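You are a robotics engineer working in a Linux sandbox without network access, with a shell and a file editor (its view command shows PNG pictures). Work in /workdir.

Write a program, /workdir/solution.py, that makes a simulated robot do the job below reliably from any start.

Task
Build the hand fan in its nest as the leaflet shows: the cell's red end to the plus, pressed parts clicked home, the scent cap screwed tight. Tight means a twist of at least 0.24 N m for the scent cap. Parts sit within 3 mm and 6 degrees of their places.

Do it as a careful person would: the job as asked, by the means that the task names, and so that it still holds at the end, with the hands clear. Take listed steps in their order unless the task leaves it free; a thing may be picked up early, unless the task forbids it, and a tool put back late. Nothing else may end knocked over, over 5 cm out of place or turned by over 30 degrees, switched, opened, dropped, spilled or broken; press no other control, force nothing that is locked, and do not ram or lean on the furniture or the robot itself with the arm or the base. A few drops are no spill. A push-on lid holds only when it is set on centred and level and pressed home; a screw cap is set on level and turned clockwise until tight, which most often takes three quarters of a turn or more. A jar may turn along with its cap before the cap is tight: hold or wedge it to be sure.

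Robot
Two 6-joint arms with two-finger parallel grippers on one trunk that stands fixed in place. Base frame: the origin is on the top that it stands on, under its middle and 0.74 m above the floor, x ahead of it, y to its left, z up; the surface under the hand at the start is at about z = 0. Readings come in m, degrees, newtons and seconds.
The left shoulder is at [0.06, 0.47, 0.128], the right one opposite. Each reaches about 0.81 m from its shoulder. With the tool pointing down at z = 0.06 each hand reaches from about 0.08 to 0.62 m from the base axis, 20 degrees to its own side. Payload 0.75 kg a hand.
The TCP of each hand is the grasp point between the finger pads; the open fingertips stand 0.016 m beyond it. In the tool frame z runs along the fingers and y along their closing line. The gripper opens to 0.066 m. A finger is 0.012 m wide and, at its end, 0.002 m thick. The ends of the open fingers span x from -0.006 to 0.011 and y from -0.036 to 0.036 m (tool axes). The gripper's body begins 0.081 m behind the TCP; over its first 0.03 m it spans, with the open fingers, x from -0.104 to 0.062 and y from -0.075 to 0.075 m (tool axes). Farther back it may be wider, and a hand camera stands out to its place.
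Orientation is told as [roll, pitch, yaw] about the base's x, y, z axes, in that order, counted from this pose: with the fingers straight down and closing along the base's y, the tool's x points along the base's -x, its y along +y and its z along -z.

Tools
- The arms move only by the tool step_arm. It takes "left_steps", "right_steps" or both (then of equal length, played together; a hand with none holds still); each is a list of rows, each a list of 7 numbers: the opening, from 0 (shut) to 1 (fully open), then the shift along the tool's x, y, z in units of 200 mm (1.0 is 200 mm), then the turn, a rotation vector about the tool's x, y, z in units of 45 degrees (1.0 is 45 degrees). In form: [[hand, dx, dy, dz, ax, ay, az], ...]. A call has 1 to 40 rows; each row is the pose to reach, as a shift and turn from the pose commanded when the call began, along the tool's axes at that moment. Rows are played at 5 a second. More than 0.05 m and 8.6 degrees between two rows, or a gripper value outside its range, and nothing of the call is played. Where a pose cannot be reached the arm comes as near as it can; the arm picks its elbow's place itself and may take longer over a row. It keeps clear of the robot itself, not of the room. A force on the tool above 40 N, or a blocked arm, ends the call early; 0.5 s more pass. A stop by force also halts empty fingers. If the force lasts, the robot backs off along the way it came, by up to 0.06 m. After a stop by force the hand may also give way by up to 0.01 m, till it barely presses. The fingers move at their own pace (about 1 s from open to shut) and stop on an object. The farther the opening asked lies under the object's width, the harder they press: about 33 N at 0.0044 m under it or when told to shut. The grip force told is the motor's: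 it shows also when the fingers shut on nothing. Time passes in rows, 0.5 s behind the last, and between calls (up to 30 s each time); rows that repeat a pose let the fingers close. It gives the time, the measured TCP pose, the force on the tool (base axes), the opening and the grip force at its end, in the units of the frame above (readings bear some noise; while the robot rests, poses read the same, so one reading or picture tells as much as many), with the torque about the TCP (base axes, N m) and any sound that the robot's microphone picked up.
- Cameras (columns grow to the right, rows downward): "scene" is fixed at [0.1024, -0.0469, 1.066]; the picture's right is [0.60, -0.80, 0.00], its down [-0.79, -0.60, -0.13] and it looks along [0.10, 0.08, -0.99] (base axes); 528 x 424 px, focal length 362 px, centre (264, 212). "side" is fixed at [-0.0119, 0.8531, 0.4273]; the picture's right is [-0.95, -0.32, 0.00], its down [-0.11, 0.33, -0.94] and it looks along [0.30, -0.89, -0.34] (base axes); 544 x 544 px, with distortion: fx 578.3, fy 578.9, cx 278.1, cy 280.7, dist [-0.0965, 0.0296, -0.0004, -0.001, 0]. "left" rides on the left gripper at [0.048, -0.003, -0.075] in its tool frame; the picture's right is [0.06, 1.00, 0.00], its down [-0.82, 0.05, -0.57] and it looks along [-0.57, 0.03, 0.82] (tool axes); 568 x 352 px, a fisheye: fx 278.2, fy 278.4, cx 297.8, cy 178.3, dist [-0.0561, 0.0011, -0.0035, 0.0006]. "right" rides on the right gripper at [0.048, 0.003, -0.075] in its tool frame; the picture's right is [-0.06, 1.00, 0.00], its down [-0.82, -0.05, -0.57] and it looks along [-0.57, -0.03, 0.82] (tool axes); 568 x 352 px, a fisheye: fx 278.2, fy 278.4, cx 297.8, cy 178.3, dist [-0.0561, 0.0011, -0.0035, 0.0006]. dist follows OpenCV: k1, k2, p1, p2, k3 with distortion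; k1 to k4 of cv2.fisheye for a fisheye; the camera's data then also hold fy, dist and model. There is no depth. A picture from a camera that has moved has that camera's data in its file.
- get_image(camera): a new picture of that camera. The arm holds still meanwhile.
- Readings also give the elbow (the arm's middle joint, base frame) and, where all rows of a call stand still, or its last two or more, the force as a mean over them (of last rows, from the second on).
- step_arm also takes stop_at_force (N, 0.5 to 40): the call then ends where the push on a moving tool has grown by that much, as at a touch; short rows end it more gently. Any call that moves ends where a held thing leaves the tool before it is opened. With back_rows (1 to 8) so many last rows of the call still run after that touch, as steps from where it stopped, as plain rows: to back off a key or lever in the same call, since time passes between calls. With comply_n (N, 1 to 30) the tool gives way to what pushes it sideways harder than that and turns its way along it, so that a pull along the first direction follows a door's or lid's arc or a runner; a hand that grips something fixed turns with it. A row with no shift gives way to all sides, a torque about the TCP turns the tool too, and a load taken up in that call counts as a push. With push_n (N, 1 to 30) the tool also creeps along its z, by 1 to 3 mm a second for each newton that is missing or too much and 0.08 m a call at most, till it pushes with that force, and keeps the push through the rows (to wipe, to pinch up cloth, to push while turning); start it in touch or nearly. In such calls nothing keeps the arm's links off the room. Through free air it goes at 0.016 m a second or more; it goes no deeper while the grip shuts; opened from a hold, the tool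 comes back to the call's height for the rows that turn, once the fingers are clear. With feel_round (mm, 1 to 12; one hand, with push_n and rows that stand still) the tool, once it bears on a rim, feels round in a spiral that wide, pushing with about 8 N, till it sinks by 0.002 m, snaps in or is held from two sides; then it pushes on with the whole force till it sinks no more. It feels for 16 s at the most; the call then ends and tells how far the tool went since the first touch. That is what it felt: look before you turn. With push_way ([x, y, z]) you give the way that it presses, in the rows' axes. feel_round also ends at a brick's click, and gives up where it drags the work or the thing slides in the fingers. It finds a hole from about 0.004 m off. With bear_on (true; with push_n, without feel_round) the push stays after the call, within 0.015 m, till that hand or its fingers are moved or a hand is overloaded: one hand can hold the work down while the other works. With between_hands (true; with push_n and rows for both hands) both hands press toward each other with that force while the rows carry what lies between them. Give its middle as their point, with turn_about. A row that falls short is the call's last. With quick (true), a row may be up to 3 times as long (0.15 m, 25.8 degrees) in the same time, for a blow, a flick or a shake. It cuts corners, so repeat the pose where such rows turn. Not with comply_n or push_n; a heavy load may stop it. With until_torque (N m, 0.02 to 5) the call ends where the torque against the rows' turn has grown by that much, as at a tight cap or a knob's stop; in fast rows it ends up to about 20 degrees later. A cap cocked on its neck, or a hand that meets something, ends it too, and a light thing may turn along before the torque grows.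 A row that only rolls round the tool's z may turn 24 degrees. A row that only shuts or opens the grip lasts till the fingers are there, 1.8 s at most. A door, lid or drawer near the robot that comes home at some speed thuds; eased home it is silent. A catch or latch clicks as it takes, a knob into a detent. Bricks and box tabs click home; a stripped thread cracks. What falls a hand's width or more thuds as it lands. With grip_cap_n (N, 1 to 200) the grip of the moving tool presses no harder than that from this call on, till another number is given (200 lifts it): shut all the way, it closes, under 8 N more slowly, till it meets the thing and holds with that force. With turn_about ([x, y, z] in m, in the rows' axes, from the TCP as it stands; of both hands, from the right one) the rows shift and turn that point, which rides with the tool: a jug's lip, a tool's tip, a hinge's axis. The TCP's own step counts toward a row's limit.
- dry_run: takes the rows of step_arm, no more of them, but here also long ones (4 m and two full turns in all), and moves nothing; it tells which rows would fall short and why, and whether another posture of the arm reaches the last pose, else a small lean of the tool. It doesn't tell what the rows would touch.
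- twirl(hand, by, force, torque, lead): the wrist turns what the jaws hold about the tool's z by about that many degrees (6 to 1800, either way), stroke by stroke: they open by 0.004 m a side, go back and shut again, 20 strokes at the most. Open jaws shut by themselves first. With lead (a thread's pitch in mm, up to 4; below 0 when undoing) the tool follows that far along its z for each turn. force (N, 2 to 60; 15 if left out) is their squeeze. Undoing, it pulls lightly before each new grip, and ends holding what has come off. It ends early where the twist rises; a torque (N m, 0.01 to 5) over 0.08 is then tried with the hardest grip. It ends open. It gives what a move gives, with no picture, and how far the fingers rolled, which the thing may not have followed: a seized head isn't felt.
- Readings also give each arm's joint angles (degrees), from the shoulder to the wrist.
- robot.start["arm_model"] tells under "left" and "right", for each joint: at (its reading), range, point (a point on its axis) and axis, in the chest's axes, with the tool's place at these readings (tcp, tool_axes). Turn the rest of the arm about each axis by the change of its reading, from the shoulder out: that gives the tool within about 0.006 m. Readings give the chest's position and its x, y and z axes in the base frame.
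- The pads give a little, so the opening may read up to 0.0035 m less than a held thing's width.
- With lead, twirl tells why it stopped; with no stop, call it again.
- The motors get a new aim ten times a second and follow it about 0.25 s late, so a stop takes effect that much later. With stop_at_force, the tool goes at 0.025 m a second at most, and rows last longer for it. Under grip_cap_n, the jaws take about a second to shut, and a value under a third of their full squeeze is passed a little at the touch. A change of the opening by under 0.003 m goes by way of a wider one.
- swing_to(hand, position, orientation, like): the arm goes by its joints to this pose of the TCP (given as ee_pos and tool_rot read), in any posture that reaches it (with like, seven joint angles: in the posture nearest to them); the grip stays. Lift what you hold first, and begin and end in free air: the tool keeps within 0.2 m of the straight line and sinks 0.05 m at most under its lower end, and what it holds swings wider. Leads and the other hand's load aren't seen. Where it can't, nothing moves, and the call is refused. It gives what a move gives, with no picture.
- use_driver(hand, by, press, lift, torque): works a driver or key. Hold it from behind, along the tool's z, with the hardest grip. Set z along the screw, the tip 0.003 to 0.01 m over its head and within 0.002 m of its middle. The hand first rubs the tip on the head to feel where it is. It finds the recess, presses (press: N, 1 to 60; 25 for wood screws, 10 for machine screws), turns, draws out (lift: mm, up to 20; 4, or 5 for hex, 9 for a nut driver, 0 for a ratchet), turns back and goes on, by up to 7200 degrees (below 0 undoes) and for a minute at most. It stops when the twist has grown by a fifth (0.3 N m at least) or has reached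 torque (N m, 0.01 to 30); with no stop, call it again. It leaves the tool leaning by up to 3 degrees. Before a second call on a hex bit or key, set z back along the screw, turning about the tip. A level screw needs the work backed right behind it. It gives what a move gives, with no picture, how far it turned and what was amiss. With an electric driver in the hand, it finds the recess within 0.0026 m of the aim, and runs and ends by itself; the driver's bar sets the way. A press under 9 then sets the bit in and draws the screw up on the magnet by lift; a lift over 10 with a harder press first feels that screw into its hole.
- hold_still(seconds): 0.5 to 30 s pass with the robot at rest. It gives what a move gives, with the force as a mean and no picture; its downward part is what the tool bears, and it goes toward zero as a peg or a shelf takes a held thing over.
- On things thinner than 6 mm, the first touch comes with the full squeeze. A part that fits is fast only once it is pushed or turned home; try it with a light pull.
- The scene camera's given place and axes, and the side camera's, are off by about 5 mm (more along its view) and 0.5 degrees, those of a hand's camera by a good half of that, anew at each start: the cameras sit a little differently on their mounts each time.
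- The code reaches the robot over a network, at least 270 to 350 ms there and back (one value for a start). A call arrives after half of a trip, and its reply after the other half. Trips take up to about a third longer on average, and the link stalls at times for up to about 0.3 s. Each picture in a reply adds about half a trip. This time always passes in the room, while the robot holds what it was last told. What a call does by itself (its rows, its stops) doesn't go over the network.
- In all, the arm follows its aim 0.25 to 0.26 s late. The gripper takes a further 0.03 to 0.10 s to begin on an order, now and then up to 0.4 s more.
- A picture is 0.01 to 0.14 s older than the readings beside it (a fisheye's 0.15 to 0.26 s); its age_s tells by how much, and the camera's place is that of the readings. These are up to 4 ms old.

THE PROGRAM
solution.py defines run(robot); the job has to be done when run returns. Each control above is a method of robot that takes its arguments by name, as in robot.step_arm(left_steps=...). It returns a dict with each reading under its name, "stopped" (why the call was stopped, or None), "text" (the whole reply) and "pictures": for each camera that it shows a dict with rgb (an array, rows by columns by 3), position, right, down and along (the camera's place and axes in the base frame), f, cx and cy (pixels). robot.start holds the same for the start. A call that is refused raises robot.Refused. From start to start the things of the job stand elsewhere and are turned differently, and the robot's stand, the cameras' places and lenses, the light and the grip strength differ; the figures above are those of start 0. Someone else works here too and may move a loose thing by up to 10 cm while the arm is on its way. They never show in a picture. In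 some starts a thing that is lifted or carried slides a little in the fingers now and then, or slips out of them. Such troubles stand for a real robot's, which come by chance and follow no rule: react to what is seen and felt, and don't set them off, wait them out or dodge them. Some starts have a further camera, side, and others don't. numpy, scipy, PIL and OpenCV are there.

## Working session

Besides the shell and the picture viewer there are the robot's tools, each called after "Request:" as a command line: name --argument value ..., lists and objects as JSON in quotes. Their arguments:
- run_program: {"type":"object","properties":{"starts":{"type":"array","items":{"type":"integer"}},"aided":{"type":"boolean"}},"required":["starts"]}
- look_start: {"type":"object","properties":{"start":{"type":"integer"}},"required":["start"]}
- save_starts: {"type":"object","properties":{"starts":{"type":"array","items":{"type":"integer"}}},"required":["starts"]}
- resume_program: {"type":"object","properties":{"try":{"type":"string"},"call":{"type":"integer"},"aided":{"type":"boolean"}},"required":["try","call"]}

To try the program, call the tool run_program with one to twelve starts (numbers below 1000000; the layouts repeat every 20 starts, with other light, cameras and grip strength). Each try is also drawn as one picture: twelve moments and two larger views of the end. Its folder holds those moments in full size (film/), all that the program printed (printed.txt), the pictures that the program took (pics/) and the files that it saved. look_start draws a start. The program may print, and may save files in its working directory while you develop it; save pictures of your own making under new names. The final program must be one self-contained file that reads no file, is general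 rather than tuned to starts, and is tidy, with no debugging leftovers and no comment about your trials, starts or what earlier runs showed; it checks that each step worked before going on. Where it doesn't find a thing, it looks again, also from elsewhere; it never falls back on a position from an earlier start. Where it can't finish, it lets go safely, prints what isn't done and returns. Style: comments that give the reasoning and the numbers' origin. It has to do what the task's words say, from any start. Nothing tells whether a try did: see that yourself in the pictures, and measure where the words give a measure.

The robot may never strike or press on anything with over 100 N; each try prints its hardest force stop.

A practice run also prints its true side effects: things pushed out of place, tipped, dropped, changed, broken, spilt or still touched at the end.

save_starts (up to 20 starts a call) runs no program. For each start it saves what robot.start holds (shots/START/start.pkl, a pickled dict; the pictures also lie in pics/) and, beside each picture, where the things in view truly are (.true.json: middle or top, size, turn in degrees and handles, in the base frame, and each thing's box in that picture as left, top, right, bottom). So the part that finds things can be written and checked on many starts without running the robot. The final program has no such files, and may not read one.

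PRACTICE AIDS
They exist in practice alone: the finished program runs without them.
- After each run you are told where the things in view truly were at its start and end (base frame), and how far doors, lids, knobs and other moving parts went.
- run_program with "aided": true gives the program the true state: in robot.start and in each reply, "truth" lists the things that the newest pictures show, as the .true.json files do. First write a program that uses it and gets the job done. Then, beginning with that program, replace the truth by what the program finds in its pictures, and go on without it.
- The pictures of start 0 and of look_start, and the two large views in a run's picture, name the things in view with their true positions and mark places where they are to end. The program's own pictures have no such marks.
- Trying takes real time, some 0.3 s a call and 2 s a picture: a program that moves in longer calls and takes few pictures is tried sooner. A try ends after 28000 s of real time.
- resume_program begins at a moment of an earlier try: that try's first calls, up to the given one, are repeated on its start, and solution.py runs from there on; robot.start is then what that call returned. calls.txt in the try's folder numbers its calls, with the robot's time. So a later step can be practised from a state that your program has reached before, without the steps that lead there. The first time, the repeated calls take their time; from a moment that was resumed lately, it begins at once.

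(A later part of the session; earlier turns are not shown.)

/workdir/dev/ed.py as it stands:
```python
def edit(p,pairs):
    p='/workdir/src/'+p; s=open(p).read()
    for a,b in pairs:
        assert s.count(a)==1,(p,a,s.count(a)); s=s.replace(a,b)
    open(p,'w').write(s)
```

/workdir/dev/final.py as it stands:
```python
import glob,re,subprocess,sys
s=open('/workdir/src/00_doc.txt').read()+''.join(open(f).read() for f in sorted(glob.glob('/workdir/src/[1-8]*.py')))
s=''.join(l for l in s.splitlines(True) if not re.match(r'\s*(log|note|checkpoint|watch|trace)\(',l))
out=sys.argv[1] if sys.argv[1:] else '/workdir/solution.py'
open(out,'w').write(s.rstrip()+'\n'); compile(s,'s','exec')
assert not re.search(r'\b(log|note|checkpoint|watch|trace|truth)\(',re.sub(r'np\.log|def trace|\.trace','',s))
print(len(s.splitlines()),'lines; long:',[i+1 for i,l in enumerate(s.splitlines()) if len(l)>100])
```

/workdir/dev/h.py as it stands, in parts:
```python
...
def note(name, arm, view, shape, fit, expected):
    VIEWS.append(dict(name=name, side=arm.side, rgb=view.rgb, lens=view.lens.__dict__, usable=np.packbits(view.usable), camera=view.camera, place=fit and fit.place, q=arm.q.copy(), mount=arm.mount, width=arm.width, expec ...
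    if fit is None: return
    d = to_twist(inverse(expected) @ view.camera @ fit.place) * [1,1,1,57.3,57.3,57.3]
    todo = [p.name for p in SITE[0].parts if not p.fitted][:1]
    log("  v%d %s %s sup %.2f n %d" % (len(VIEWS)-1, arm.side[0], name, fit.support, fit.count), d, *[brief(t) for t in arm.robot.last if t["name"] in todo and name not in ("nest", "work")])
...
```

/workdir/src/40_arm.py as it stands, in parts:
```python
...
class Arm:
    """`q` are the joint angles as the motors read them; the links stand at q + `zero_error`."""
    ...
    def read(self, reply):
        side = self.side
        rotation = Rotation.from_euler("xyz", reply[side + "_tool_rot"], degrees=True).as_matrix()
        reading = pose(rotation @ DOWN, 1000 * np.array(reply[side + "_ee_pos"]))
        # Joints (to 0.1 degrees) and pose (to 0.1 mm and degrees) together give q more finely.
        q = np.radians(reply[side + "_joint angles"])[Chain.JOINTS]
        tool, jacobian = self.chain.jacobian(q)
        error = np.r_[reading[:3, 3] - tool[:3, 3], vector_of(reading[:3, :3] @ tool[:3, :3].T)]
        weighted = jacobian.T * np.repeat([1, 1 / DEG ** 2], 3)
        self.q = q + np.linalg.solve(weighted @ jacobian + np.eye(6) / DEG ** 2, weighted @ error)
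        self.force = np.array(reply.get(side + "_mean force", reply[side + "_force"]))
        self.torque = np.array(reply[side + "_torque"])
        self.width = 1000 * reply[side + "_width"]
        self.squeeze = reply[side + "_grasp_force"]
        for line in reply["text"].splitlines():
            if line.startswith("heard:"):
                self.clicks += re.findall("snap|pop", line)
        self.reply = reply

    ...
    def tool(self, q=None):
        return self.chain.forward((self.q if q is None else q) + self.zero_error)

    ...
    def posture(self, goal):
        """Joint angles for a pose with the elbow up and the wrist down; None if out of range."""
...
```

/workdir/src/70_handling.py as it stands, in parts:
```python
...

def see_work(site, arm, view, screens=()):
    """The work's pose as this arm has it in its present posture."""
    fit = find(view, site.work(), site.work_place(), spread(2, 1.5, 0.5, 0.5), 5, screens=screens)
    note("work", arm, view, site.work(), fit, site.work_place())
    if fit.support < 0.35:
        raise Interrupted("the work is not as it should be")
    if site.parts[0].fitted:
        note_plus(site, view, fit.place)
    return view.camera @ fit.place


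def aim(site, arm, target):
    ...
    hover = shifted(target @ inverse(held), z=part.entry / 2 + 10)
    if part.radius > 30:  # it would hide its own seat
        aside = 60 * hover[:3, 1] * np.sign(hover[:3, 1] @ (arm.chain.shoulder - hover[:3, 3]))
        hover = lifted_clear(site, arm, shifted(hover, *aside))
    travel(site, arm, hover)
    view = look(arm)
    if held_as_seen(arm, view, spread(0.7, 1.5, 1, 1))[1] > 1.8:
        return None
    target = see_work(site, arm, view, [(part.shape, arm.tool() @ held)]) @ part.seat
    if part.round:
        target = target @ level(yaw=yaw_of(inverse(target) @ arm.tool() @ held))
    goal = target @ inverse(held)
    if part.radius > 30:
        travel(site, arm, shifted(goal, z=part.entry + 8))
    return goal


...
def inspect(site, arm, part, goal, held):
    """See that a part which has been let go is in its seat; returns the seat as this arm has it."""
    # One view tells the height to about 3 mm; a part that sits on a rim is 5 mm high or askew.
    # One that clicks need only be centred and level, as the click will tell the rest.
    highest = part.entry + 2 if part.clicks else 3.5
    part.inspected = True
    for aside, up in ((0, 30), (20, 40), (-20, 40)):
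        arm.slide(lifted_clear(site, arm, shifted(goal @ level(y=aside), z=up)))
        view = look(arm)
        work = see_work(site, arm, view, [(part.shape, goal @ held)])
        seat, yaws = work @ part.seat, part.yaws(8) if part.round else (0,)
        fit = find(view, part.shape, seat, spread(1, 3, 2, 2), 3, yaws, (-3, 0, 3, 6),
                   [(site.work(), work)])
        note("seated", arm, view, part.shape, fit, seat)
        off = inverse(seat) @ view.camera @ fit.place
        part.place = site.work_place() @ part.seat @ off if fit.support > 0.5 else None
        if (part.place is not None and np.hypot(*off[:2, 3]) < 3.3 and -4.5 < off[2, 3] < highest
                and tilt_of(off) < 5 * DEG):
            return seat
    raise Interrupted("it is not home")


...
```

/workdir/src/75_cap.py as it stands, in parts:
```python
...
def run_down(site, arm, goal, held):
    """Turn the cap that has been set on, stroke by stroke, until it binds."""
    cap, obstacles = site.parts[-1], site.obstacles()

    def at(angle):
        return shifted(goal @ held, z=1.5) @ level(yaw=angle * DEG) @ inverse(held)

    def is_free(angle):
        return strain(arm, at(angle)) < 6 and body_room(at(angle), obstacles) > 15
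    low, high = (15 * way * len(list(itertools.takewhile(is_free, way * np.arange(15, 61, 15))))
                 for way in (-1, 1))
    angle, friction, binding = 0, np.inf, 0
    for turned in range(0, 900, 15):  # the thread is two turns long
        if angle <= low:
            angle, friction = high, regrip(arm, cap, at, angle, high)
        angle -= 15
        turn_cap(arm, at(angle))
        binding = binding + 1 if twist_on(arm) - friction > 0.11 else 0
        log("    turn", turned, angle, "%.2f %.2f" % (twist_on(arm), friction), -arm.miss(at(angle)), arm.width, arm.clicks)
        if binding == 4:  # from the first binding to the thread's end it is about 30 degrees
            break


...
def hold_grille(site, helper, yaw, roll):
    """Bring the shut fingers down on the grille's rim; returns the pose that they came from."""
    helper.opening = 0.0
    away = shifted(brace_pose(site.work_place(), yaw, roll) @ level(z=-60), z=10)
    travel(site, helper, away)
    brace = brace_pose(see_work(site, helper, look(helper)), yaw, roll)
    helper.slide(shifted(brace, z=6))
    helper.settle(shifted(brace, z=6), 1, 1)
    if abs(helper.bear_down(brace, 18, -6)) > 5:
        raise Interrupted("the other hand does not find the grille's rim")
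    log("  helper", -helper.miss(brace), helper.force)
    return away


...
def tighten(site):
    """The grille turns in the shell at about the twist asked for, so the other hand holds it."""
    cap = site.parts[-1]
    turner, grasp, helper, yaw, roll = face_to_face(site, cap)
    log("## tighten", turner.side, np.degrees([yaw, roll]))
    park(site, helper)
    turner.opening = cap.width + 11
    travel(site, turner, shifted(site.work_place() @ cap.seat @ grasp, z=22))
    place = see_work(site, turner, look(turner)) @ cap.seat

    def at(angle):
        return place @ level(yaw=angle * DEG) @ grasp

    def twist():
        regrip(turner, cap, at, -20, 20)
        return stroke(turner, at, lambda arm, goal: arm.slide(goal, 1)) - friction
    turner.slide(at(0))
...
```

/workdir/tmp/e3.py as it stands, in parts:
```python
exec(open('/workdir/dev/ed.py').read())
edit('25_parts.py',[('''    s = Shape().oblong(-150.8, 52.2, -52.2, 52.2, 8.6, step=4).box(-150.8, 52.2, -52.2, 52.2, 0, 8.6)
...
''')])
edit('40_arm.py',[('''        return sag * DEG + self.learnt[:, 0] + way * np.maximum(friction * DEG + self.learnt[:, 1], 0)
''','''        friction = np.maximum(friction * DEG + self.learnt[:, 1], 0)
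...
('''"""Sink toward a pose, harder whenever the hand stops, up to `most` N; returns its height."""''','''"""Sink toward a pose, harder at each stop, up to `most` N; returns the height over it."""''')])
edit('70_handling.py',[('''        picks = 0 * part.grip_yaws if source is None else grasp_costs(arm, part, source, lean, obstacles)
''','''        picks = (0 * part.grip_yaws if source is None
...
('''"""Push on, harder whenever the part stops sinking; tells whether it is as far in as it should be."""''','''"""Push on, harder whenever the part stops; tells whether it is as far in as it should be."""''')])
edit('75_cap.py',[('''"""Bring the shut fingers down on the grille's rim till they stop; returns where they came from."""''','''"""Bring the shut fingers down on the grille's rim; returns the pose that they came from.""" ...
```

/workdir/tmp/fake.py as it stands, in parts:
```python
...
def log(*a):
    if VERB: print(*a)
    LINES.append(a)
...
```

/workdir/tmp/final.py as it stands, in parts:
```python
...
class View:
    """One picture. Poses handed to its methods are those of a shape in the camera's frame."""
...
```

```bash
cd /workdir; cat > tmp/e4.py <<'EOF'
exec(open('/workdir/dev/ed.py').read())
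edit('40_arm.py',[('''        self.force = np.array(reply.get(side + "_mean force", reply[side + "_force"]))
''',''),('''        self.squeeze = reply[side + "_grasp_force"]
''','')])
edit('70_handling.py',[('def see_work(site, arm, view, screens=()):\n    """The work\'s pose as this arm has it in its present posture."""','def see_work(site, view, screens=()):\n    """The work\'s pose as the arm that took the picture has it in its present posture."""'),
('note("work", arm, view,','note("work", view.owner, view,'),
('see_work(site, arm, view, [(part.shape, arm.tool()','see_work(site, view, [(part.shape, arm.tool()'),
('see_work(site, arm, view, [(part.shape, goal','see_work(site, view, [(part.shape, goal')])
edit('75_cap.py',[('see_work(site, helper, look','see_work(site, look'),('see_work(site, turner, look','see_work(site, look'),
('for turned in range(0, 900, 15):  # the thread is two turns long','for _ in range(900 // 15):  # the thread is two turns long'),('log("    turn", turned,','log("    turn", _,')])
EOF
python3 tmp/e4.py; cat >> dev/h.py <<'EOF'
Arm.force = property(lambda s: np.array(s.reply.get(s.side + "_mean force", s.reply[s.side + "_force"])))
Arm.squeeze = property(lambda s: s.reply[s.side + "_grasp_force"])
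_take = take_picture
def take_picture(arm):
    v = _take(arm); v.owner = arm; return v
EOF
cat >> dev/lib.py <<'EOF'
Arm.force=Arm.squeeze=0; View.owner=None
EOF
grep -n "see_work(" src/*; python3 tmp/fake.py 3;  python3 dev/final.py; cp solution.py tmp/final_057.py; cp -r src tmp/src_057
```

```text
src/70_handling.py:268:def see_work(site, view, screens=()):
src/70_handling.py:306:    target = see_work(site, view, [(part.shape, arm.tool() @ held)]) @ part.seat
src/70_handling.py:381:        work = see_work(site, view, [(part.shape, goal @ held)])
src/75_cap.py:104:    brace = brace_pose(see_work(site, look(helper)), yaw, roll)
src/75_cap.py:136:    place = see_work(site, look(turner)) @ cap.seat
3 [450. -60.] ok she~L0 sheR0 mot~L0 motR10 imp~L0 impR10 key~L0 keyR10 boa~L0 boaR10 celR0 covR0 wheR0 griR10 padR10 capR10 [('right', array([270., -90.]))] room [32, 40] 33s
rows 226 over 0.09292035398230089 near 0.11504424778761062
2272 lines; long: []
```

Request:
run_program --starts '[120,121,122,123,124,125,126,127,128,129,130,131]' --aided false

```text
start 120: the program ran to its end; ended at 1421 s after 1006 calls; force stops 0; side effects: none; picture: runs/057_start120/film.png
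truly, at the start (base frame, m): front shell middle [0.235, 0.301, 0.017], turned -147.0 degrees; power key middle [0.28, -0.138, 0.006], turned 158.0 degrees; speed board middle [0.262, 0.021, 0.014], turned 163.0 degrees; scent pad middle [0.358, -0.074, 0.005], turned -142.0 degrees; motor middle [0.423, 0.172, 0.014], turned -49.0 degrees; five-blade impeller middle [0.371, 0.265, 0.008], turned 64.0 degrees; short cell middle [0.322, 0.146, 0.009], turned -118.0 degrees; handle cover middle [0.468, -0.125, 0.01], turned -81.0 degrees; speed wheel middle [0.232, -0.316, 0.006], turned -128.0 degrees; back grille middle [0.474, -0.227, 0.015], turned -76.0 degrees; scent cap middle [0.316, -0.191, 0.007], turned 106.0 degrees; short cell rest middle [0.37, -0.125, 0.004], turned 0.0 degrees; hand fan leaflet middle [0.639, -0.01, 0.133], turned -90.0 degrees; three-blade propeller middle [0.434, -0.419, 0.01], turned -70.0 degrees; speed knob middle [0.33, -0.45, 0.007], turned -90.0 degrees
truly, at the end (base frame, m): front shell middle [0.397, -0.01, 0.027], turned -90.0 degrees; power key middle [0.393, -0.01, 0.028], turned 100.0 degrees; speed board middle [0.393, -0.009, 0.049], turned -89.0 degrees; scent pad middle [0.449, -0.009, 0.068], turned 152.0 degrees; motor middle [0.449, -0.009, 0.03], turned -69.0 degrees; five-blade impeller middle [0.45, -0.01, 0.042], turned 30.0 degrees; short cell middle [0.343, -0.01, 0.037], turned -89.0 degrees; handle cover middle [0.36, -0.01, 0.045], turned -89.0 degrees; speed wheel middle [0.393, -0.009, 0.061], turned -120.0 degrees; back grille middle [0.449, -0.009, 0.053], turned -45.0 degrees; scent cap middle [0.449, -0.009, 0.07], turned 86.0 degrees; speed knob middle [0.33, -0.45, 0.007], turned -90.0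 degrees; battery lid middle [0.325, -0.535, 0.009], turned -88.0 degrees; three-blade propeller middle [0.434, -0.419, 0.01], turned -70.0 degrees; long cell middle [0.305, -0.645, 0.013], turned -90.0 degrees; long cell middle [0.345, -0.645, 0.013], turned -90.0 degrees
fitting the speed wheel: it is no longer where it was
The fan is built.

start 121: the program ran to its end; ended at 1333 s after 894 calls; force stops 0; side effects: none; picture: runs/057_start121/film.png
truly, at the start (base frame, m): front shell middle [0.172, 0.059, 0.017], turned 35.0 degrees; power key middle [0.331, 0.295, 0.006], turned 113.0 degrees; speed board middle [0.556, 0.313, 0.014], turned 162.0 degrees; scent pad middle [0.387, -0.026, 0.005], turned 76.0 degrees; motor middle [0.177, 0.337, 0.014], turned -144.0 degrees; five-blade impeller middle [0.361, 0.217, 0.008], turned -165.0 degrees; short cell middle [0.38, 0.146, 0.009], turned 80.0 degrees; handle cover middle [0.399, -0.168, 0.01], turned 155.0 degrees; speed wheel middle [0.286, -0.292, 0.006], turned 178.0 degrees; back grille middle [0.511, -0.237, 0.015], turned 172.0 degrees; scent cap middle [0.231, -0.169, 0.007], turned 1.0 degrees; short cell rest middle [0.32, -0.075, 0.004], turned 0.0 degrees; hand fan leaflet middle [0.56, 0.047, 0.133], turned -92.0 degrees; three-blade propeller middle [0.384, -0.369, 0.01], turned -70.0 degrees; speed knob middle [0.28, -0.4, 0.007], turned -90.0 degrees
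truly, at the end (base frame, m): front shell middle [0.348, 0.04, 0.027], turned -90.0 degrees; power key middle [0.345, 0.04, 0.028], turned 131.0 degrees; speed board middle [0.345, 0.04, 0.049], turned -90.0 degrees; motor middle [0.401, 0.04, 0.03], turned -85.0 degrees; five-blade impeller middle [0.401, 0.04, 0.042], turned -166.0 degrees; short cell middle [0.295, 0.04, 0.037], turned -90.0 degrees; handle cover middle [0.312, 0.04, 0.045], turned -90.0 degrees; speed wheel middle [0.345, 0.04, 0.061], turned -163.0 degrees; back grille middle [0.401, 0.04, 0.053], turned 147.0 degrees; scent cap middle [0.401, 0.04, 0.07], turned 2.0 degrees; battery lid middle [0.275, -0.485, 0.009], turned -88.0 degrees; speed knob middle [0.28, -0.4, 0.007], turned -90.0 degrees; long cell middle [0.255, -0.595, 0.013], turned -90.0 degrees; three-blade propeller middle [0.384, -0.369, 0.01], turned -70.0 degrees; long cell middle [0.295, -0.595, 0.013], turned -90.0 degrees; long cell rest middle [0.275, -0.595, 0.004], turned -90.0 degrees
The fan is built.

start 122: the program ran to its end; ended at 1354 s after 934 calls; force stops 0; side effects: none; picture: runs/057_start122/film.png
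truly, at the start (base frame, m): front shell middle [0.226, 0.117, 0.017], turned 86.0 degrees; power key middle [0.419, 0.239, 0.006], turned 18.0 degrees; speed board middle [0.551, 0.345, 0.014], turned 132.0 degrees; scent pad middle [0.255, -0.17, 0.005], turned 171.0 degrees; motor middle [0.349, 0.354, 0.014], turned 16.0 degrees; five-blade impeller middle [0.277, 0.242, 0.008], turned -115.0 degrees; short cell middle [0.206, -0.127, 0.009], turned -132.0 degrees; handle cover middle [0.266, -0.226, 0.01], turned -78.0 degrees; speed wheel middle [0.358, -0.031, 0.006], turned 10.0 degrees; back grille middle [0.389, -0.215, 0.015], turned 23.0 degrees; scent cap middle [0.453, -0.067, 0.007], turned 175.0 degrees; short cell rest middle [0.277, -0.077, 0.004], turned -13.0 degrees; hand fan leaflet middle [0.589, 0.043, 0.133], turned -89.0 degrees; three-blade propeller middle [0.384, -0.369, 0.01], turned -70.0 degrees; speed knob middle [0.28, -0.4, 0.007], turned -90.0 degrees
truly, at the end (base frame, m): front shell middle [0.348, 0.04, 0.027], turned -90.0 degrees; power key middle [0.344, 0.04, 0.028], turned 56.0 degrees; speed board middle [0.344, 0.041, 0.049], turned -90.0 degrees; scent pad middle [0.4, 0.041, 0.068], turned 178.0 degrees; motor middle [0.4, 0.04, 0.03], turned -84.0 degrees; five-blade impeller middle [0.4, 0.04, 0.042], turned -85.0 degrees; short cell middle [0.294, 0.04, 0.037], turned -90.0 degrees; handle cover middle [0.311, 0.04, 0.045], turned -90.0 degrees; speed wheel middle [0.344, 0.041, 0.061], turned -51.0 degrees; back grille middle [0.4, 0.04, 0.053], turned -22.0 degrees; scent cap middle [0.4, 0.04, 0.07], turned -148.0 degrees; battery lid middle [0.275, -0.485, 0.009], turned -88.0 degrees; speed knob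 middle [0.28, -0.4, 0.007], turned -90.0 degrees; three-blade propeller middle [0.384, -0.369, 0.01], turned -70.0 degrees; long cell middle [0.255, -0.595, 0.013], turned -90.0 degrees; long cell middle [0.295, -0.595, 0.013], turned -90.0 degrees
fitting the front shell: it is no longer where it was
The fan is built.

start 123: the program ran to its end; ended at 1287 s after 891 calls; force stops 0; side effects: none; picture: runs/057_start123/film.png
truly, at the start (base frame, m): front shell middle [0.368, 0.062, 0.017], turned 99.0 degrees; power key middle [0.414, 0.272, 0.006], turned -163.0 degrees; speed board middle [0.528, 0.278, 0.014], turned 168.0 degrees; scent pad middle [0.346, -0.342, 0.005], turned -172.0 degrees; motor middle [0.219, 0.115, 0.014], turned -177.0 degrees; five-blade impeller middle [0.341, 0.179, 0.008], turned 79.0 degrees; short cell middle [0.254, -0.354, 0.009], turned -84.0 degrees; handle cover middle [0.237, -0.18, 0.01], turned 44.0 degrees; speed wheel middle [0.34, -0.288, 0.006], turned -92.0 degrees; back grille middle [0.508, -0.332, 0.015], turned 32.0 degrees; scent cap middle [0.462, -0.146, 0.007], turned 56.0 degrees; short cell rest middle [0.37, -0.175, 0.004], turned 0.0 degrees; three-blade propeller middle [0.434, -0.469, 0.01], turned -70.0 degrees; hand fan leaflet middle [0.634, -0.049, 0.133], turned -91.0 degrees; speed knob middle [0.33, -0.5, 0.007], turned -90.0 degrees; battery lid middle [0.325, -0.585, 0.009], turned -88.0 degrees
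truly, at the end (base frame, m): front shell middle [0.397, -0.06, 0.027], turned -90.0 degrees; power key middle [0.393, -0.06, 0.028], turned 95.0 degrees; speed board middle [0.393, -0.059, 0.049], turned -90.0 degrees; scent pad middle [0.449, -0.059, 0.068], turned 161.0 degrees; motor middle [0.449, -0.059, 0.03], turned 164.0 degrees; five-blade impeller middle [0.449, -0.06, 0.042], turned -21.0 degrees; short cell middle [0.343, -0.06, 0.038], turned -90.0 degrees; handle cover middle [0.36, -0.06, 0.045], turned -89.0 degrees; speed wheel middle [0.393, -0.059, 0.061], turned -151.0 degrees; back grille middle [0.449, -0.059, 0.053], turned -33.0 degrees; scent cap middle [0.449, -0.059, 0.07], turned 20.0 degrees; speed knob middle [0.33, -0.5, 0.007], turned -90.0 degrees; battery lid middle [0.325, -0.585, 0.009], turned -88.0 degrees; three-blade propeller middle [0.434, -0.469, 0.01], turned -70.0 degrees; long cell middle [0.305, -0.695, 0.013], turned -90.0 degrees; long cell middle [0.345, -0.695, 0.013], turned -90.0 degrees
The fan is built.

start 124: the program ran to its end; ended at 1412 s after 1002 calls; force stops 0; side effects: none; picture: runs/057_start124/film.png
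truly, at the start (base frame, m): front shell middle [0.395, 0.095, 0.017], turned -75.0 degrees; power key middle [0.26, 0.136, 0.006], turned 166.0 degrees; speed board middle [0.587, 0.236, 0.014], turned 156.0 degrees; scent pad middle [0.292, -0.167, 0.005], turned 30.0 degrees; motor middle [0.479, -0.137, 0.014], turned -86.0 degrees; five-blade impeller middle [0.468, 0.277, 0.008], turned -43.0 degrees; short cell middle [0.242, -0.105, 0.009], turned 11.0 degrees; handle cover middle [0.485, -0.23, 0.01], turned 30.0 degrees; speed wheel middle [0.238, -0.347, 0.006], turned -103.0 degrees; back grille middle [0.371, -0.313, 0.015], turned -129.0 degrees; scent cap middle [0.558, -0.374, 0.007], turned 52.0 degrees; short cell rest middle [0.37, -0.175, 0.004], turned 0.0 degrees; hand fan leaflet middle [0.639, -0.06, 0.133], turned -90.0 degrees; three-blade propeller middle [0.434, -0.469, 0.01], turned -70.0 degrees; speed knob middle [0.33, -0.5, 0.007], turned -90.0 degrees
truly, at the end (base frame, m): front shell middle [0.398, -0.059, 0.027], turned -90.0 degrees; power key middle [0.394, -0.06, 0.028], turned 104.0 degrees; speed board middle [0.394, -0.06, 0.049], turned -89.0 degrees; scent pad middle [0.45, -0.059, 0.068], turned 1.0 degrees; motor middle [0.45, -0.059, 0.03], turned -86.0 degrees; five-blade impeller middle [0.45, -0.058, 0.042], turned -159.0 degrees; short cell middle [0.344, -0.06, 0.037], turned -90.0 degrees; handle cover middle [0.361, -0.06, 0.045], turned -90.0 degrees; speed wheel middle [0.394, -0.06, 0.061], turned -142.0 degrees; back grille middle [0.45, -0.059, 0.053], turned -77.0 degrees; scent cap middle [0.45, -0.059, 0.07], turned 15.0 degrees; speed knob middle [0.33, -0.5, 0.007], turned -90.0 degrees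; battery lid middle [0.325, -0.585, 0.009], turned -88.0 degrees; three-blade propeller middle [0.434, -0.469, 0.01], turned -70.0 degrees; long cell middle [0.305, -0.695, 0.013], turned -90.0 degrees; long cell middle [0.345, -0.695, 0.013], turned -90.0 degrees
The fan is built.

start 125: the program ran to its end; ended at 1511 s after 1052 calls; force stops 0; side effects: none; picture: runs/057_start125/film.png
truly, at the start (base frame, m): front shell middle [0.381, 0.114, 0.017], turned -102.0 degrees; power key middle [0.467, 0.021, 0.006], turned -104.0 degrees; speed board middle [0.305, 0.357, 0.014], turned 100.0 degrees; scent pad middle [0.259, -0.302, 0.005], turned 49.0 degrees; motor middle [0.402, 0.207, 0.014], turned -141.0 degrees; five-blade impeller middle [0.309, 0.23, 0.008], turned 0.0 degrees; short cell middle [0.387, -0.23, 0.009], turned 35.0 degrees; handle cover middle [0.416, -0.136, 0.01], turned -106.0 degrees; speed wheel middle [0.174, -0.069, 0.006], turned 170.0 degrees; back grille middle [0.263, -0.225, 0.015], turned -94.0 degrees; scent cap middle [0.164, -0.235, 0.007], turned 109.0 degrees; short cell rest middle [0.32, -0.125, 0.004], turned 0.0 degrees; hand fan leaflet middle [0.591, -0.002, 0.133], turned -90.0 degrees; three-blade propeller middle [0.384, -0.419, 0.01], turned -70.0 degrees; speed knob middle [0.28, -0.45, 0.007], turned -90.0 degrees
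truly, at the end (base frame, m): front shell middle [0.347, -0.01, 0.027], turned -90.0 degrees; power key middle [0.344, -0.01, 0.028], turned 121.0 degrees; speed board middle [0.344, -0.01, 0.049], turned -90.0 degrees; scent pad middle [0.4, -0.009, 0.068], turned -22.0 degrees; motor middle [0.399, -0.01, 0.03], turned -158.0 degrees; five-blade impeller middle [0.399, -0.01, 0.042], turned -34.0 degrees; short cell middle [0.293, -0.01, 0.038], turned -90.0 degrees; handle cover middle [0.31, -0.01, 0.045], turned -90.0 degrees; speed wheel middle [0.344, -0.01, 0.061], turned 148.0 degrees; back grille middle [0.399, -0.01, 0.053], turned -119.0 degrees; scent cap middle [0.399, -0.01, 0.07], turned 3.0 degrees; speed knob middle [0.28, -0.45, 0.007], turned -90.0 degrees; battery lid middle [0.275, -0.535, 0.009], turned -88.0 degrees; three-blade propeller middle [0.384, -0.419, 0.01], turned -70.0 degrees; long cell middle [0.255, -0.645, 0.013], turned -90.0 degrees; long cell middle [0.295, -0.645, 0.013], turned -90.0 degrees
fitting the motor: it is no longer where it was
fitting the five-blade impeller: stopped in row 5 (left hand): the held thing left the tool; the commanded pose is now the measured one
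The fan is built.

start 126: the program ran to its end; ended at 1306 s after 896 calls; force stops 0; side effects: none; picture: runs/057_start126/film.png
truly, at the start (base frame, m): front shell middle [0.256, 0.176, 0.017], turned -87.0 degrees; power key middle [0.268, 0.006, 0.006], turned -6.0 degrees; speed board middle [0.1, 0.146, 0.014], turned -95.0 degrees; scent pad middle [0.38, -0.077, 0.005], turned -125.0 degrees; motor middle [0.434, 0.285, 0.014], turned -21.0 degrees; five-blade impeller middle [0.362, 0.351, 0.008], turned 72.0 degrees; short cell middle [0.342, -0.149, 0.009], turned -23.0 degrees; handle cover middle [0.419, -0.016, 0.01], turned 86.0 degrees; speed wheel middle [0.277, -0.191, 0.006], turned 162.0 degrees; back grille middle [0.199, -0.049, 0.015], turned -95.0 degrees; scent cap middle [0.283, -0.099, 0.007], turned 43.0 degrees; short cell rest middle [0.32, -0.025, 0.004], turned 0.0 degrees; hand fan leaflet middle [0.589, 0.105, 0.133], turned -89.0 degrees; three-blade propeller middle [0.384, -0.319, 0.01], turned -70.0 degrees; speed knob middle [0.28, -0.35, 0.007], turned -90.0 degrees
truly, at the end (base frame, m): front shell middle [0.347, 0.09, 0.027], turned -90.0 degrees; power key middle [0.343, 0.09, 0.028], turned 55.0 degrees; speed board middle [0.343, 0.09, 0.049], turned -90.0 degrees; scent pad middle [0.399, 0.09, 0.068], turned -135.0 degrees; motor middle [0.399, 0.09, 0.03], turned -21.0 degrees; five-blade impeller middle [0.4, 0.089, 0.042], turned 49.0 degrees; short cell middle [0.293, 0.09, 0.037], turned -90.0 degrees; handle cover middle [0.31, 0.09, 0.045], turned -90.0 degrees; speed wheel middle [0.343, 0.09, 0.061], turned 160.0 degrees; back grille middle [0.399, 0.09, 0.053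], turned -65.0 degrees; scent cap middle [0.399, 0.09, 0.07], turned 40.0 degrees; battery lid middle [0.275, -0.435, 0.009], turned -88.0 degrees; long cell middle [0.255, -0.545, 0.013], turned -90.0 degrees; speed knob middle [0.28, -0.35, 0.007], turned -90.0 degrees; long cell middle [0.295, -0.545, 0.013], turned -90.0 degrees; long cell rest middle [0.275, -0.545, 0.004], turned -90.0 degrees
fitting the speed board: it is no longer where it was
The fan is built.

start 127: the program ran to its end; ended at 1575 s after 981 calls; force stops 0; side effects: none; picture: runs/057_start127/film.png
truly, at the start (base frame, m): front shell middle [0.376, 0.115, 0.017], turned -64.0 degrees; power key middle [0.462, 0.382, 0.006], turned -23.0 degrees; speed board middle [0.262, 0.364, 0.014], turned 167.0 degrees; scent pad middle [0.294, -0.2, 0.005], turned 35.0 degrees; motor middle [0.531, 0.288, 0.014], turned 28.0 degrees; five-blade impeller middle [0.299, 0.288, 0.008], turned 40.0 degrees; short cell middle [0.546, -0.219, 0.009], turned 13.0 degrees; handle cover middle [0.224, -0.126, 0.01], turned 95.0 degrees; speed wheel middle [0.456, -0.154, 0.006], turned 17.0 degrees; back grille middle [0.422, -0.07, 0.015], turned -114.0 degrees; scent cap middle [0.37, -0.161, 0.007], turned -178.0 degrees; short cell rest middle [0.32, -0.075, 0.004], turned 0.0 degrees; hand fan leaflet middle [0.589, 0.04, 0.133], turned -90.0 degrees; three-blade propeller middle [0.384, -0.369, 0.01], turned -70.0 degrees; speed knob middle [0.28, -0.4, 0.007], turned -90.0 degrees; battery lid middle [0.275, -0.485, 0.009], turned -88.0 degrees
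truly, at the end (base frame, m): front shell middle [0.347, 0.041, 0.027], turned -90.0 degrees; power key middle [0.343, 0.041, 0.028], turned -4.0 degrees; speed board middle [0.344, 0.041, 0.049], turned -91.0 degrees; scent pad middle [0.4, 0.041, 0.068], turned 15.0 degrees; motor middle [0.4, 0.041, 0.03], turned -35.0 degrees; five-blade impeller middle [0.399, 0.041, 0.042], turned -62.0 degrees; short cell middle [0.294, 0.041, 0.038], turned -90.0 degrees; handle cover middle [0.311, 0.041, 0.045], turned -90.0 degrees; speed wheel middle [0.344, 0.041, 0.061], turned -41.0 degrees; back grille middle [0.4, 0.041, 0.053], turned -90.0 degrees; scent cap middle [0.4, 0.041, 0.07], turned 169.0 degrees; battery lid middle [0.275, -0.485, 0.009], turned -88.0 degrees; speed knob middle [0.28, -0.4, 0.007], turned -90.0 degrees; long cell middle [0.255, -0.595, 0.013], turned -90.0 degrees; three-blade propeller middle [0.384, -0.369, 0.01], turned -70.0 degrees; long cell middle [0.295, -0.595, 0.013], turned -90.0 degrees
fitting the front shell: it is no longer where it was
The fan is built.

start 128: the program ran to its end; ended at 1306 s after 925 calls; force stops 0; side effects: none; picture: runs/057_start128/film.png
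truly, at the start (base frame, m): front shell middle [0.229, 0.051, 0.017], turned -66.0 degrees; power key middle [0.314, 0.157, 0.006], turned 55.0 degrees; speed board middle [0.38, 0.188, 0.014], turned -86.0 degrees; scent pad middle [0.249, -0.237, 0.005], turned -33.0 degrees; motor middle [0.354, 0.087, 0.014], turned -84.0 degrees; five-blade impeller middle [0.229, 0.184, 0.008], turned 97.0 degrees; short cell middle [0.422, 0.04, 0.009], turned -137.0 degrees; handle cover middle [0.275, -0.331, 0.01], turned 49.0 degrees; speed wheel middle [0.229, -0.155, 0.006], turned -53.0 degrees; back grille middle [0.518, -0.376, 0.015], turned 120.0 degrees; scent cap middle [0.154, -0.105, 0.007], turned -164.0 degrees; short cell rest middle [0.32, -0.175, 0.004], turned 0.0 degrees; hand fan leaflet middle [0.589, -0.06, 0.133], turned -90.0 degrees
truly, at the end (base frame, m): front shell middle [0.347, -0.059, 0.027], turned -90.0 degrees; power key middle [0.344, -0.06, 0.028], turned -7.0 degrees; speed board middle [0.344, -0.059, 0.049], turned -90.0 degrees; scent pad middle [0.399, -0.059, 0.068], turned -105.0 degrees; motor middle [0.4, -0.059, 0.03], turned -82.0 degrees; five-blade impeller middle [0.399, -0.06, 0.042], turned -49.0 degrees; short cell middle [0.294, -0.06, 0.037], turned -89.0 degrees; handle cover middle [0.311, -0.06, 0.045], turned -90.0 degrees; speed wheel middle [0.344, -0.059, 0.061], turned -54.0 degrees; back grille middle [0.4, -0.059, 0.053], turned 24.0 degrees; scent cap middle [0.4, -0.059, 0.07], turned 116.0 degrees; speed knob middle [0.28, -0.5, 0.007], turned -90.0 degrees; three-blade propeller middle [0.384, -0.469, 0.01], turned -70.0 degrees; battery lid middle [0.275, -0.585, 0.009], turned -88.0 degrees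; long cell middle [0.255, -0.695, 0.013], turned -90.0 degrees; long cell middle [0.295, -0.695, 0.013], turned -90.0 degrees
The fan is built.

start 129: the program ran to its end; ended at 1186 s after 834 calls; force stops 0; side effects: none; picture: runs/057_start129/film.png
truly, at the start (base frame, m): front shell middle [0.147, 0.288, 0.017], turned -159.0 degrees; power key middle [0.172, 0.159, 0.006], turned 163.0 degrees; speed board middle [0.425, 0.206, 0.014], turned 32.0 degrees; scent pad middle [0.128, -0.226, 0.005], turned 64.0 degrees; motor middle [0.331, 0.216, 0.014], turned -30.0 degrees; five-blade impeller middle [0.189, 0.045, 0.008], turned -148.0 degrees; short cell middle [0.24, -0.129, 0.009], turned 74.0 degrees; handle cover middle [0.33, -0.175, 0.01], turned -93.0 degrees; speed wheel middle [0.132, -0.057, 0.006], turned 111.0 degrees; back grille middle [0.312, -0.291, 0.015], turned 87.0 degrees; scent cap middle [0.169, -0.358, 0.007], turned -110.0 degrees; hand fan leaflet middle [0.489, -0.06, 0.133], turned -90.0 degrees; short cell rest middle [0.22, -0.175, 0.004], turned 0.0 degrees; three-blade propeller middle [0.284, -0.469, 0.01], turned -70.0 degrees; speed knob middle [0.18, -0.5, 0.007], turned -90.0 degrees
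truly, at the end (base frame, m): front shell middle [0.248, -0.061, 0.027], turned -90.0 degrees; power key middle [0.244, -0.061, 0.028], turned 66.0 degrees; speed board middle [0.244, -0.061, 0.049], turned -90.0 degrees; motor middle [0.3, -0.061, 0.03], turned -50.0 degrees; five-blade impeller middle [0.301, -0.061, 0.042], turned 122.0 degrees; short cell middle [0.194, -0.06, 0.038], turned -91.0 degrees; handle cover middle [0.211, -0.06, 0.045], turned -90.0 degrees; speed wheel middle [0.244, -0.061, 0.061], turned 172.0 degrees; back grille middle [0.3, -0.061, 0.053], turned 78.0 degrees; scent cap middle [0.3, -0.061, 0.07], turned -137.0 degrees; three-blade propeller middle [0.284, -0.469, 0.01], turned -70.0 degrees; speed knob middle [0.18, -0.5, 0.007], turned -90.0 degrees; battery lid middle [0.175, -0.585, 0.009], turned -88.0 degrees; back guard middle [0.315, -0.645, 0.022], turned -90.0 degrees; long cell middle [0.195, -0.695, 0.013], turned -90.0 degrees; long cell middle [0.155, -0.695, 0.013], turned -90.0 degrees
fitting the power key: it is no longer where it was
The fan is built.

start 130: the program ran to its end; ended at 1353 s after 882 calls; force stops 0; side effects: none; picture: runs/057_start130/film.png
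truly, at the start (base frame, m): front shell middle [0.171, 0.016, 0.017], turned -13.0 degrees; power key middle [0.16, 0.33, 0.006], turned 157.0 degrees; speed board middle [0.243, 0.241, 0.014], turned -33.0 degrees; scent pad middle [0.562, -0.242, 0.005], turned -135.0 degrees; motor middle [0.348, 0.208, 0.014], turned 173.0 degrees; five-blade impeller middle [0.497, 0.367, 0.008], turned 66.0 degrees; short cell middle [0.328, -0.139, 0.009], turned -30.0 degrees; handle cover middle [0.415, -0.05, 0.01], turned -95.0 degrees; speed wheel middle [0.177, -0.275, 0.006], turned 179.0 degrees; back grille middle [0.427, -0.167, 0.015], turned -67.0 degrees; scent cap middle [0.426, -0.262, 0.007], turned -134.0 degrees; short cell rest middle [0.32, -0.075, 0.004], turned 0.0 degrees; three-blade propeller middle [0.384, -0.369, 0.01], turned -70.0 degrees; hand fan leaflet middle [0.589, 0.04, 0.133], turned -90.0 degrees; speed knob middle [0.28, -0.4, 0.007], turned -90.0 degrees; battery lid middle [0.275, -0.485, 0.009], turned -88.0 degrees
truly, at the end (base frame, m): front shell middle [0.348, 0.04, 0.027], turned -90.0 degrees; power key middle [0.344, 0.04, 0.028], turned 36.0 degrees; speed board middle [0.344, 0.04, 0.049], turned -91.0 degrees; motor middle [0.4, 0.04, 0.03], turned 153.0 degrees; five-blade impeller middle [0.401, 0.039, 0.042], turned 29.0 degrees; short cell middle [0.294, 0.04, 0.038], turned -90.0 degrees; handle cover middle [0.311, 0.04, 0.045], turned -90.0 degrees; speed wheel middle [0.344, 0.04, 0.061], turned -141.0 degrees; back grille middle [0.4, 0.04, 0.053], turned -30.0 degrees; scent cap middle [0.4, 0.04, 0.07], turned -91.0 degrees; battery lid middle [0.275, -0.485, 0.009], turned -88.0 degrees; speed knob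 middle [0.28, -0.4, 0.007], turned -90.0 degrees; three-blade propeller middle [0.384, -0.369, 0.01], turned -70.0 degrees; long cell middle [0.255, -0.595, 0.013], turned -90.0 degrees; long cell middle [0.295, -0.595, 0.013], turned -90.0 degrees; long cell rest middle [0.275, -0.595, 0.004], turned -90.0 degrees
fitting the front shell: it is no longer where it was
The fan is built.

start 131: the program ran to its end; ended at 1270 s after 874 calls; force stops 0; side effects: none; picture: runs/057_start131/film.png
truly, at the start (base frame, m): front shell middle [0.272, 0.038, 0.017], turned -86.0 degrees; power key middle [0.299, 0.216, 0.006], turned 131.0 degrees; speed board middle [0.092, 0.101, 0.014], turned -153.0 degrees; scent pad middle [0.349, -0.367, 0.005], turned -68.0 degrees; motor middle [0.409, 0.24, 0.014], turned 99.0 degrees; five-blade impeller middle [0.126, 0.213, 0.008], turned 112.0 degrees; short cell middle [0.077, -0.095, 0.009], turned 132.0 degrees; handle cover middle [0.326, -0.184, 0.01], turned -82.0 degrees; speed wheel middle [0.087, 0.025, 0.006], turned 130.0 degrees; back grille middle [0.262, -0.332, 0.015], turned -70.0 degrees; scent cap middle [0.117, -0.259, 0.007], turned 151.0 degrees; hand fan leaflet middle [0.489, -0.06, 0.133], turned -90.0 degrees; short cell rest middle [0.22, -0.175, 0.004], turned 0.0 degrees; three-blade propeller middle [0.284, -0.469, 0.01], turned -70.0 degrees
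truly, at the end (base frame, m): front shell middle [0.248, -0.06, 0.027], turned -90.0 degrees; power key middle [0.245, -0.06, 0.028], turned -11.0 degrees; speed board middle [0.245, -0.06, 0.049], turned -91.0 degrees; scent pad middle [0.301, -0.061, 0.068], turned -69.0 degrees; motor middle [0.301, -0.06, 0.03], turned 60.0 degrees; five-blade impeller middle [0.301, -0.06, 0.042], turned -177.0 degrees; short cell middle [0.195, -0.06, 0.037], turned -90.0 degrees; handle cover middle [0.212, -0.06, 0.045], turned -90.0 degrees; speed wheel middle [0.245, -0.06, 0.061], turned 128.0 degrees; back grille middle [0.301, -0.06, 0.053], turned -98.0 degrees; scent cap middle [0.301, -0.06, 0.07], turned 80.0 degrees; three-blade propeller middle [0.284, -0.469, 0.01], turned -70.0 degrees; speed knob middle [0.18, -0.5, 0.007], turned -90.0 degrees; battery lid middle [0.175, -0.585, 0.009], turned -88.0 degrees; back guard middle [0.315, -0.645, 0.022], turned -90.0 degrees; long cell middle [0.195, -0.695, 0.013], turned -90.0 degrees
fitting the power key: there is no free way for the hand
The fan is built.
```

```bash
cd /workdir; ls runs/057_start131; cat runs/057_start131/printed.txt; du -sh runs; df -h . | tail -1
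```

```text
calls.txt
film
film.png
pics
printed.txt
solution.py
fitting the power key: there is no free way for the hand
The fan is built.
8.2G	runs
/dev/vda        252G  9.8G   72G  12% /
```

View /workdir/runs/057_start131/film.png

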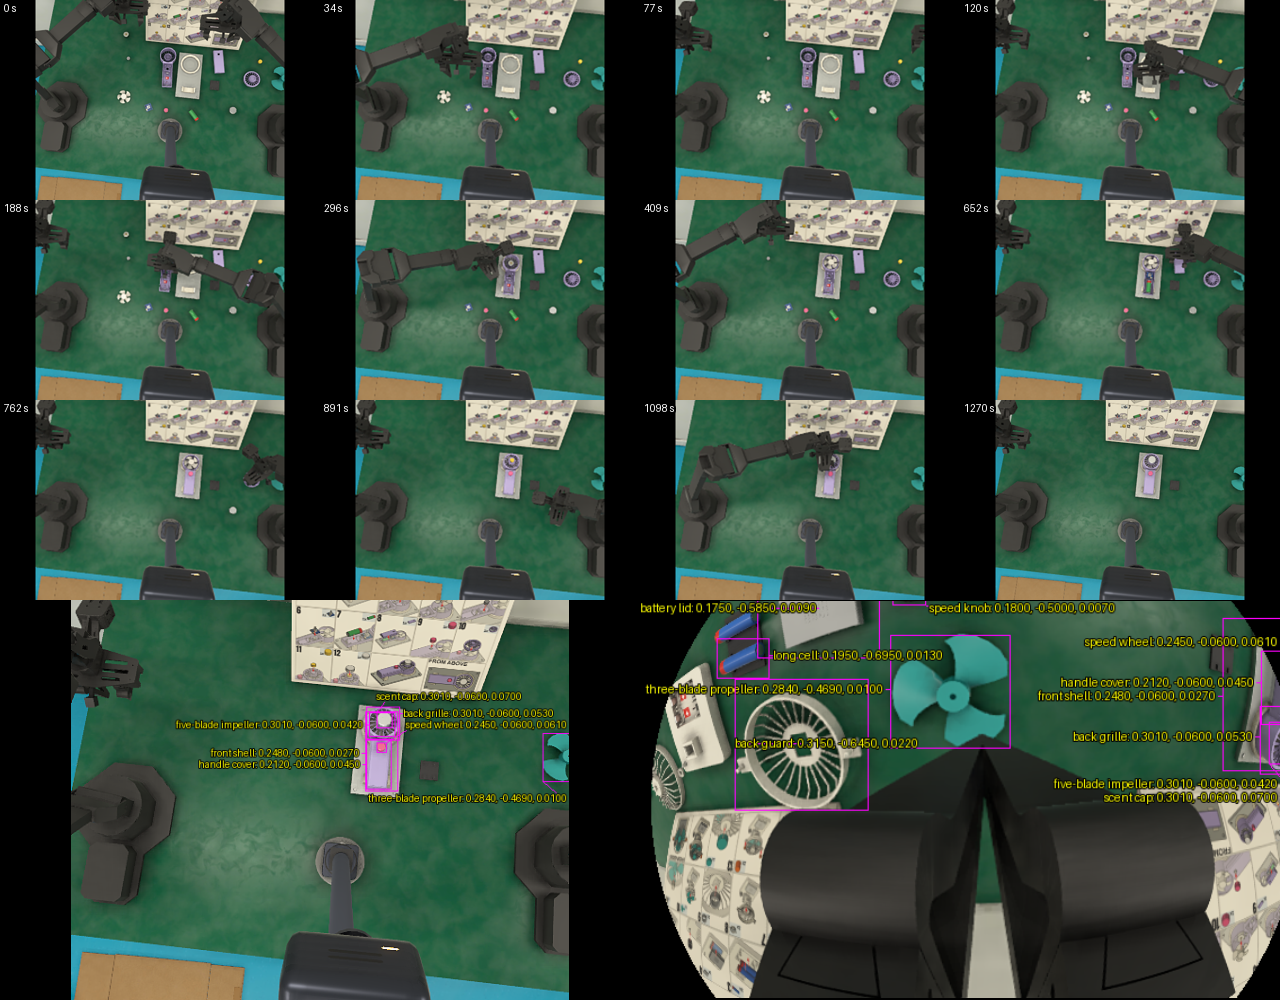

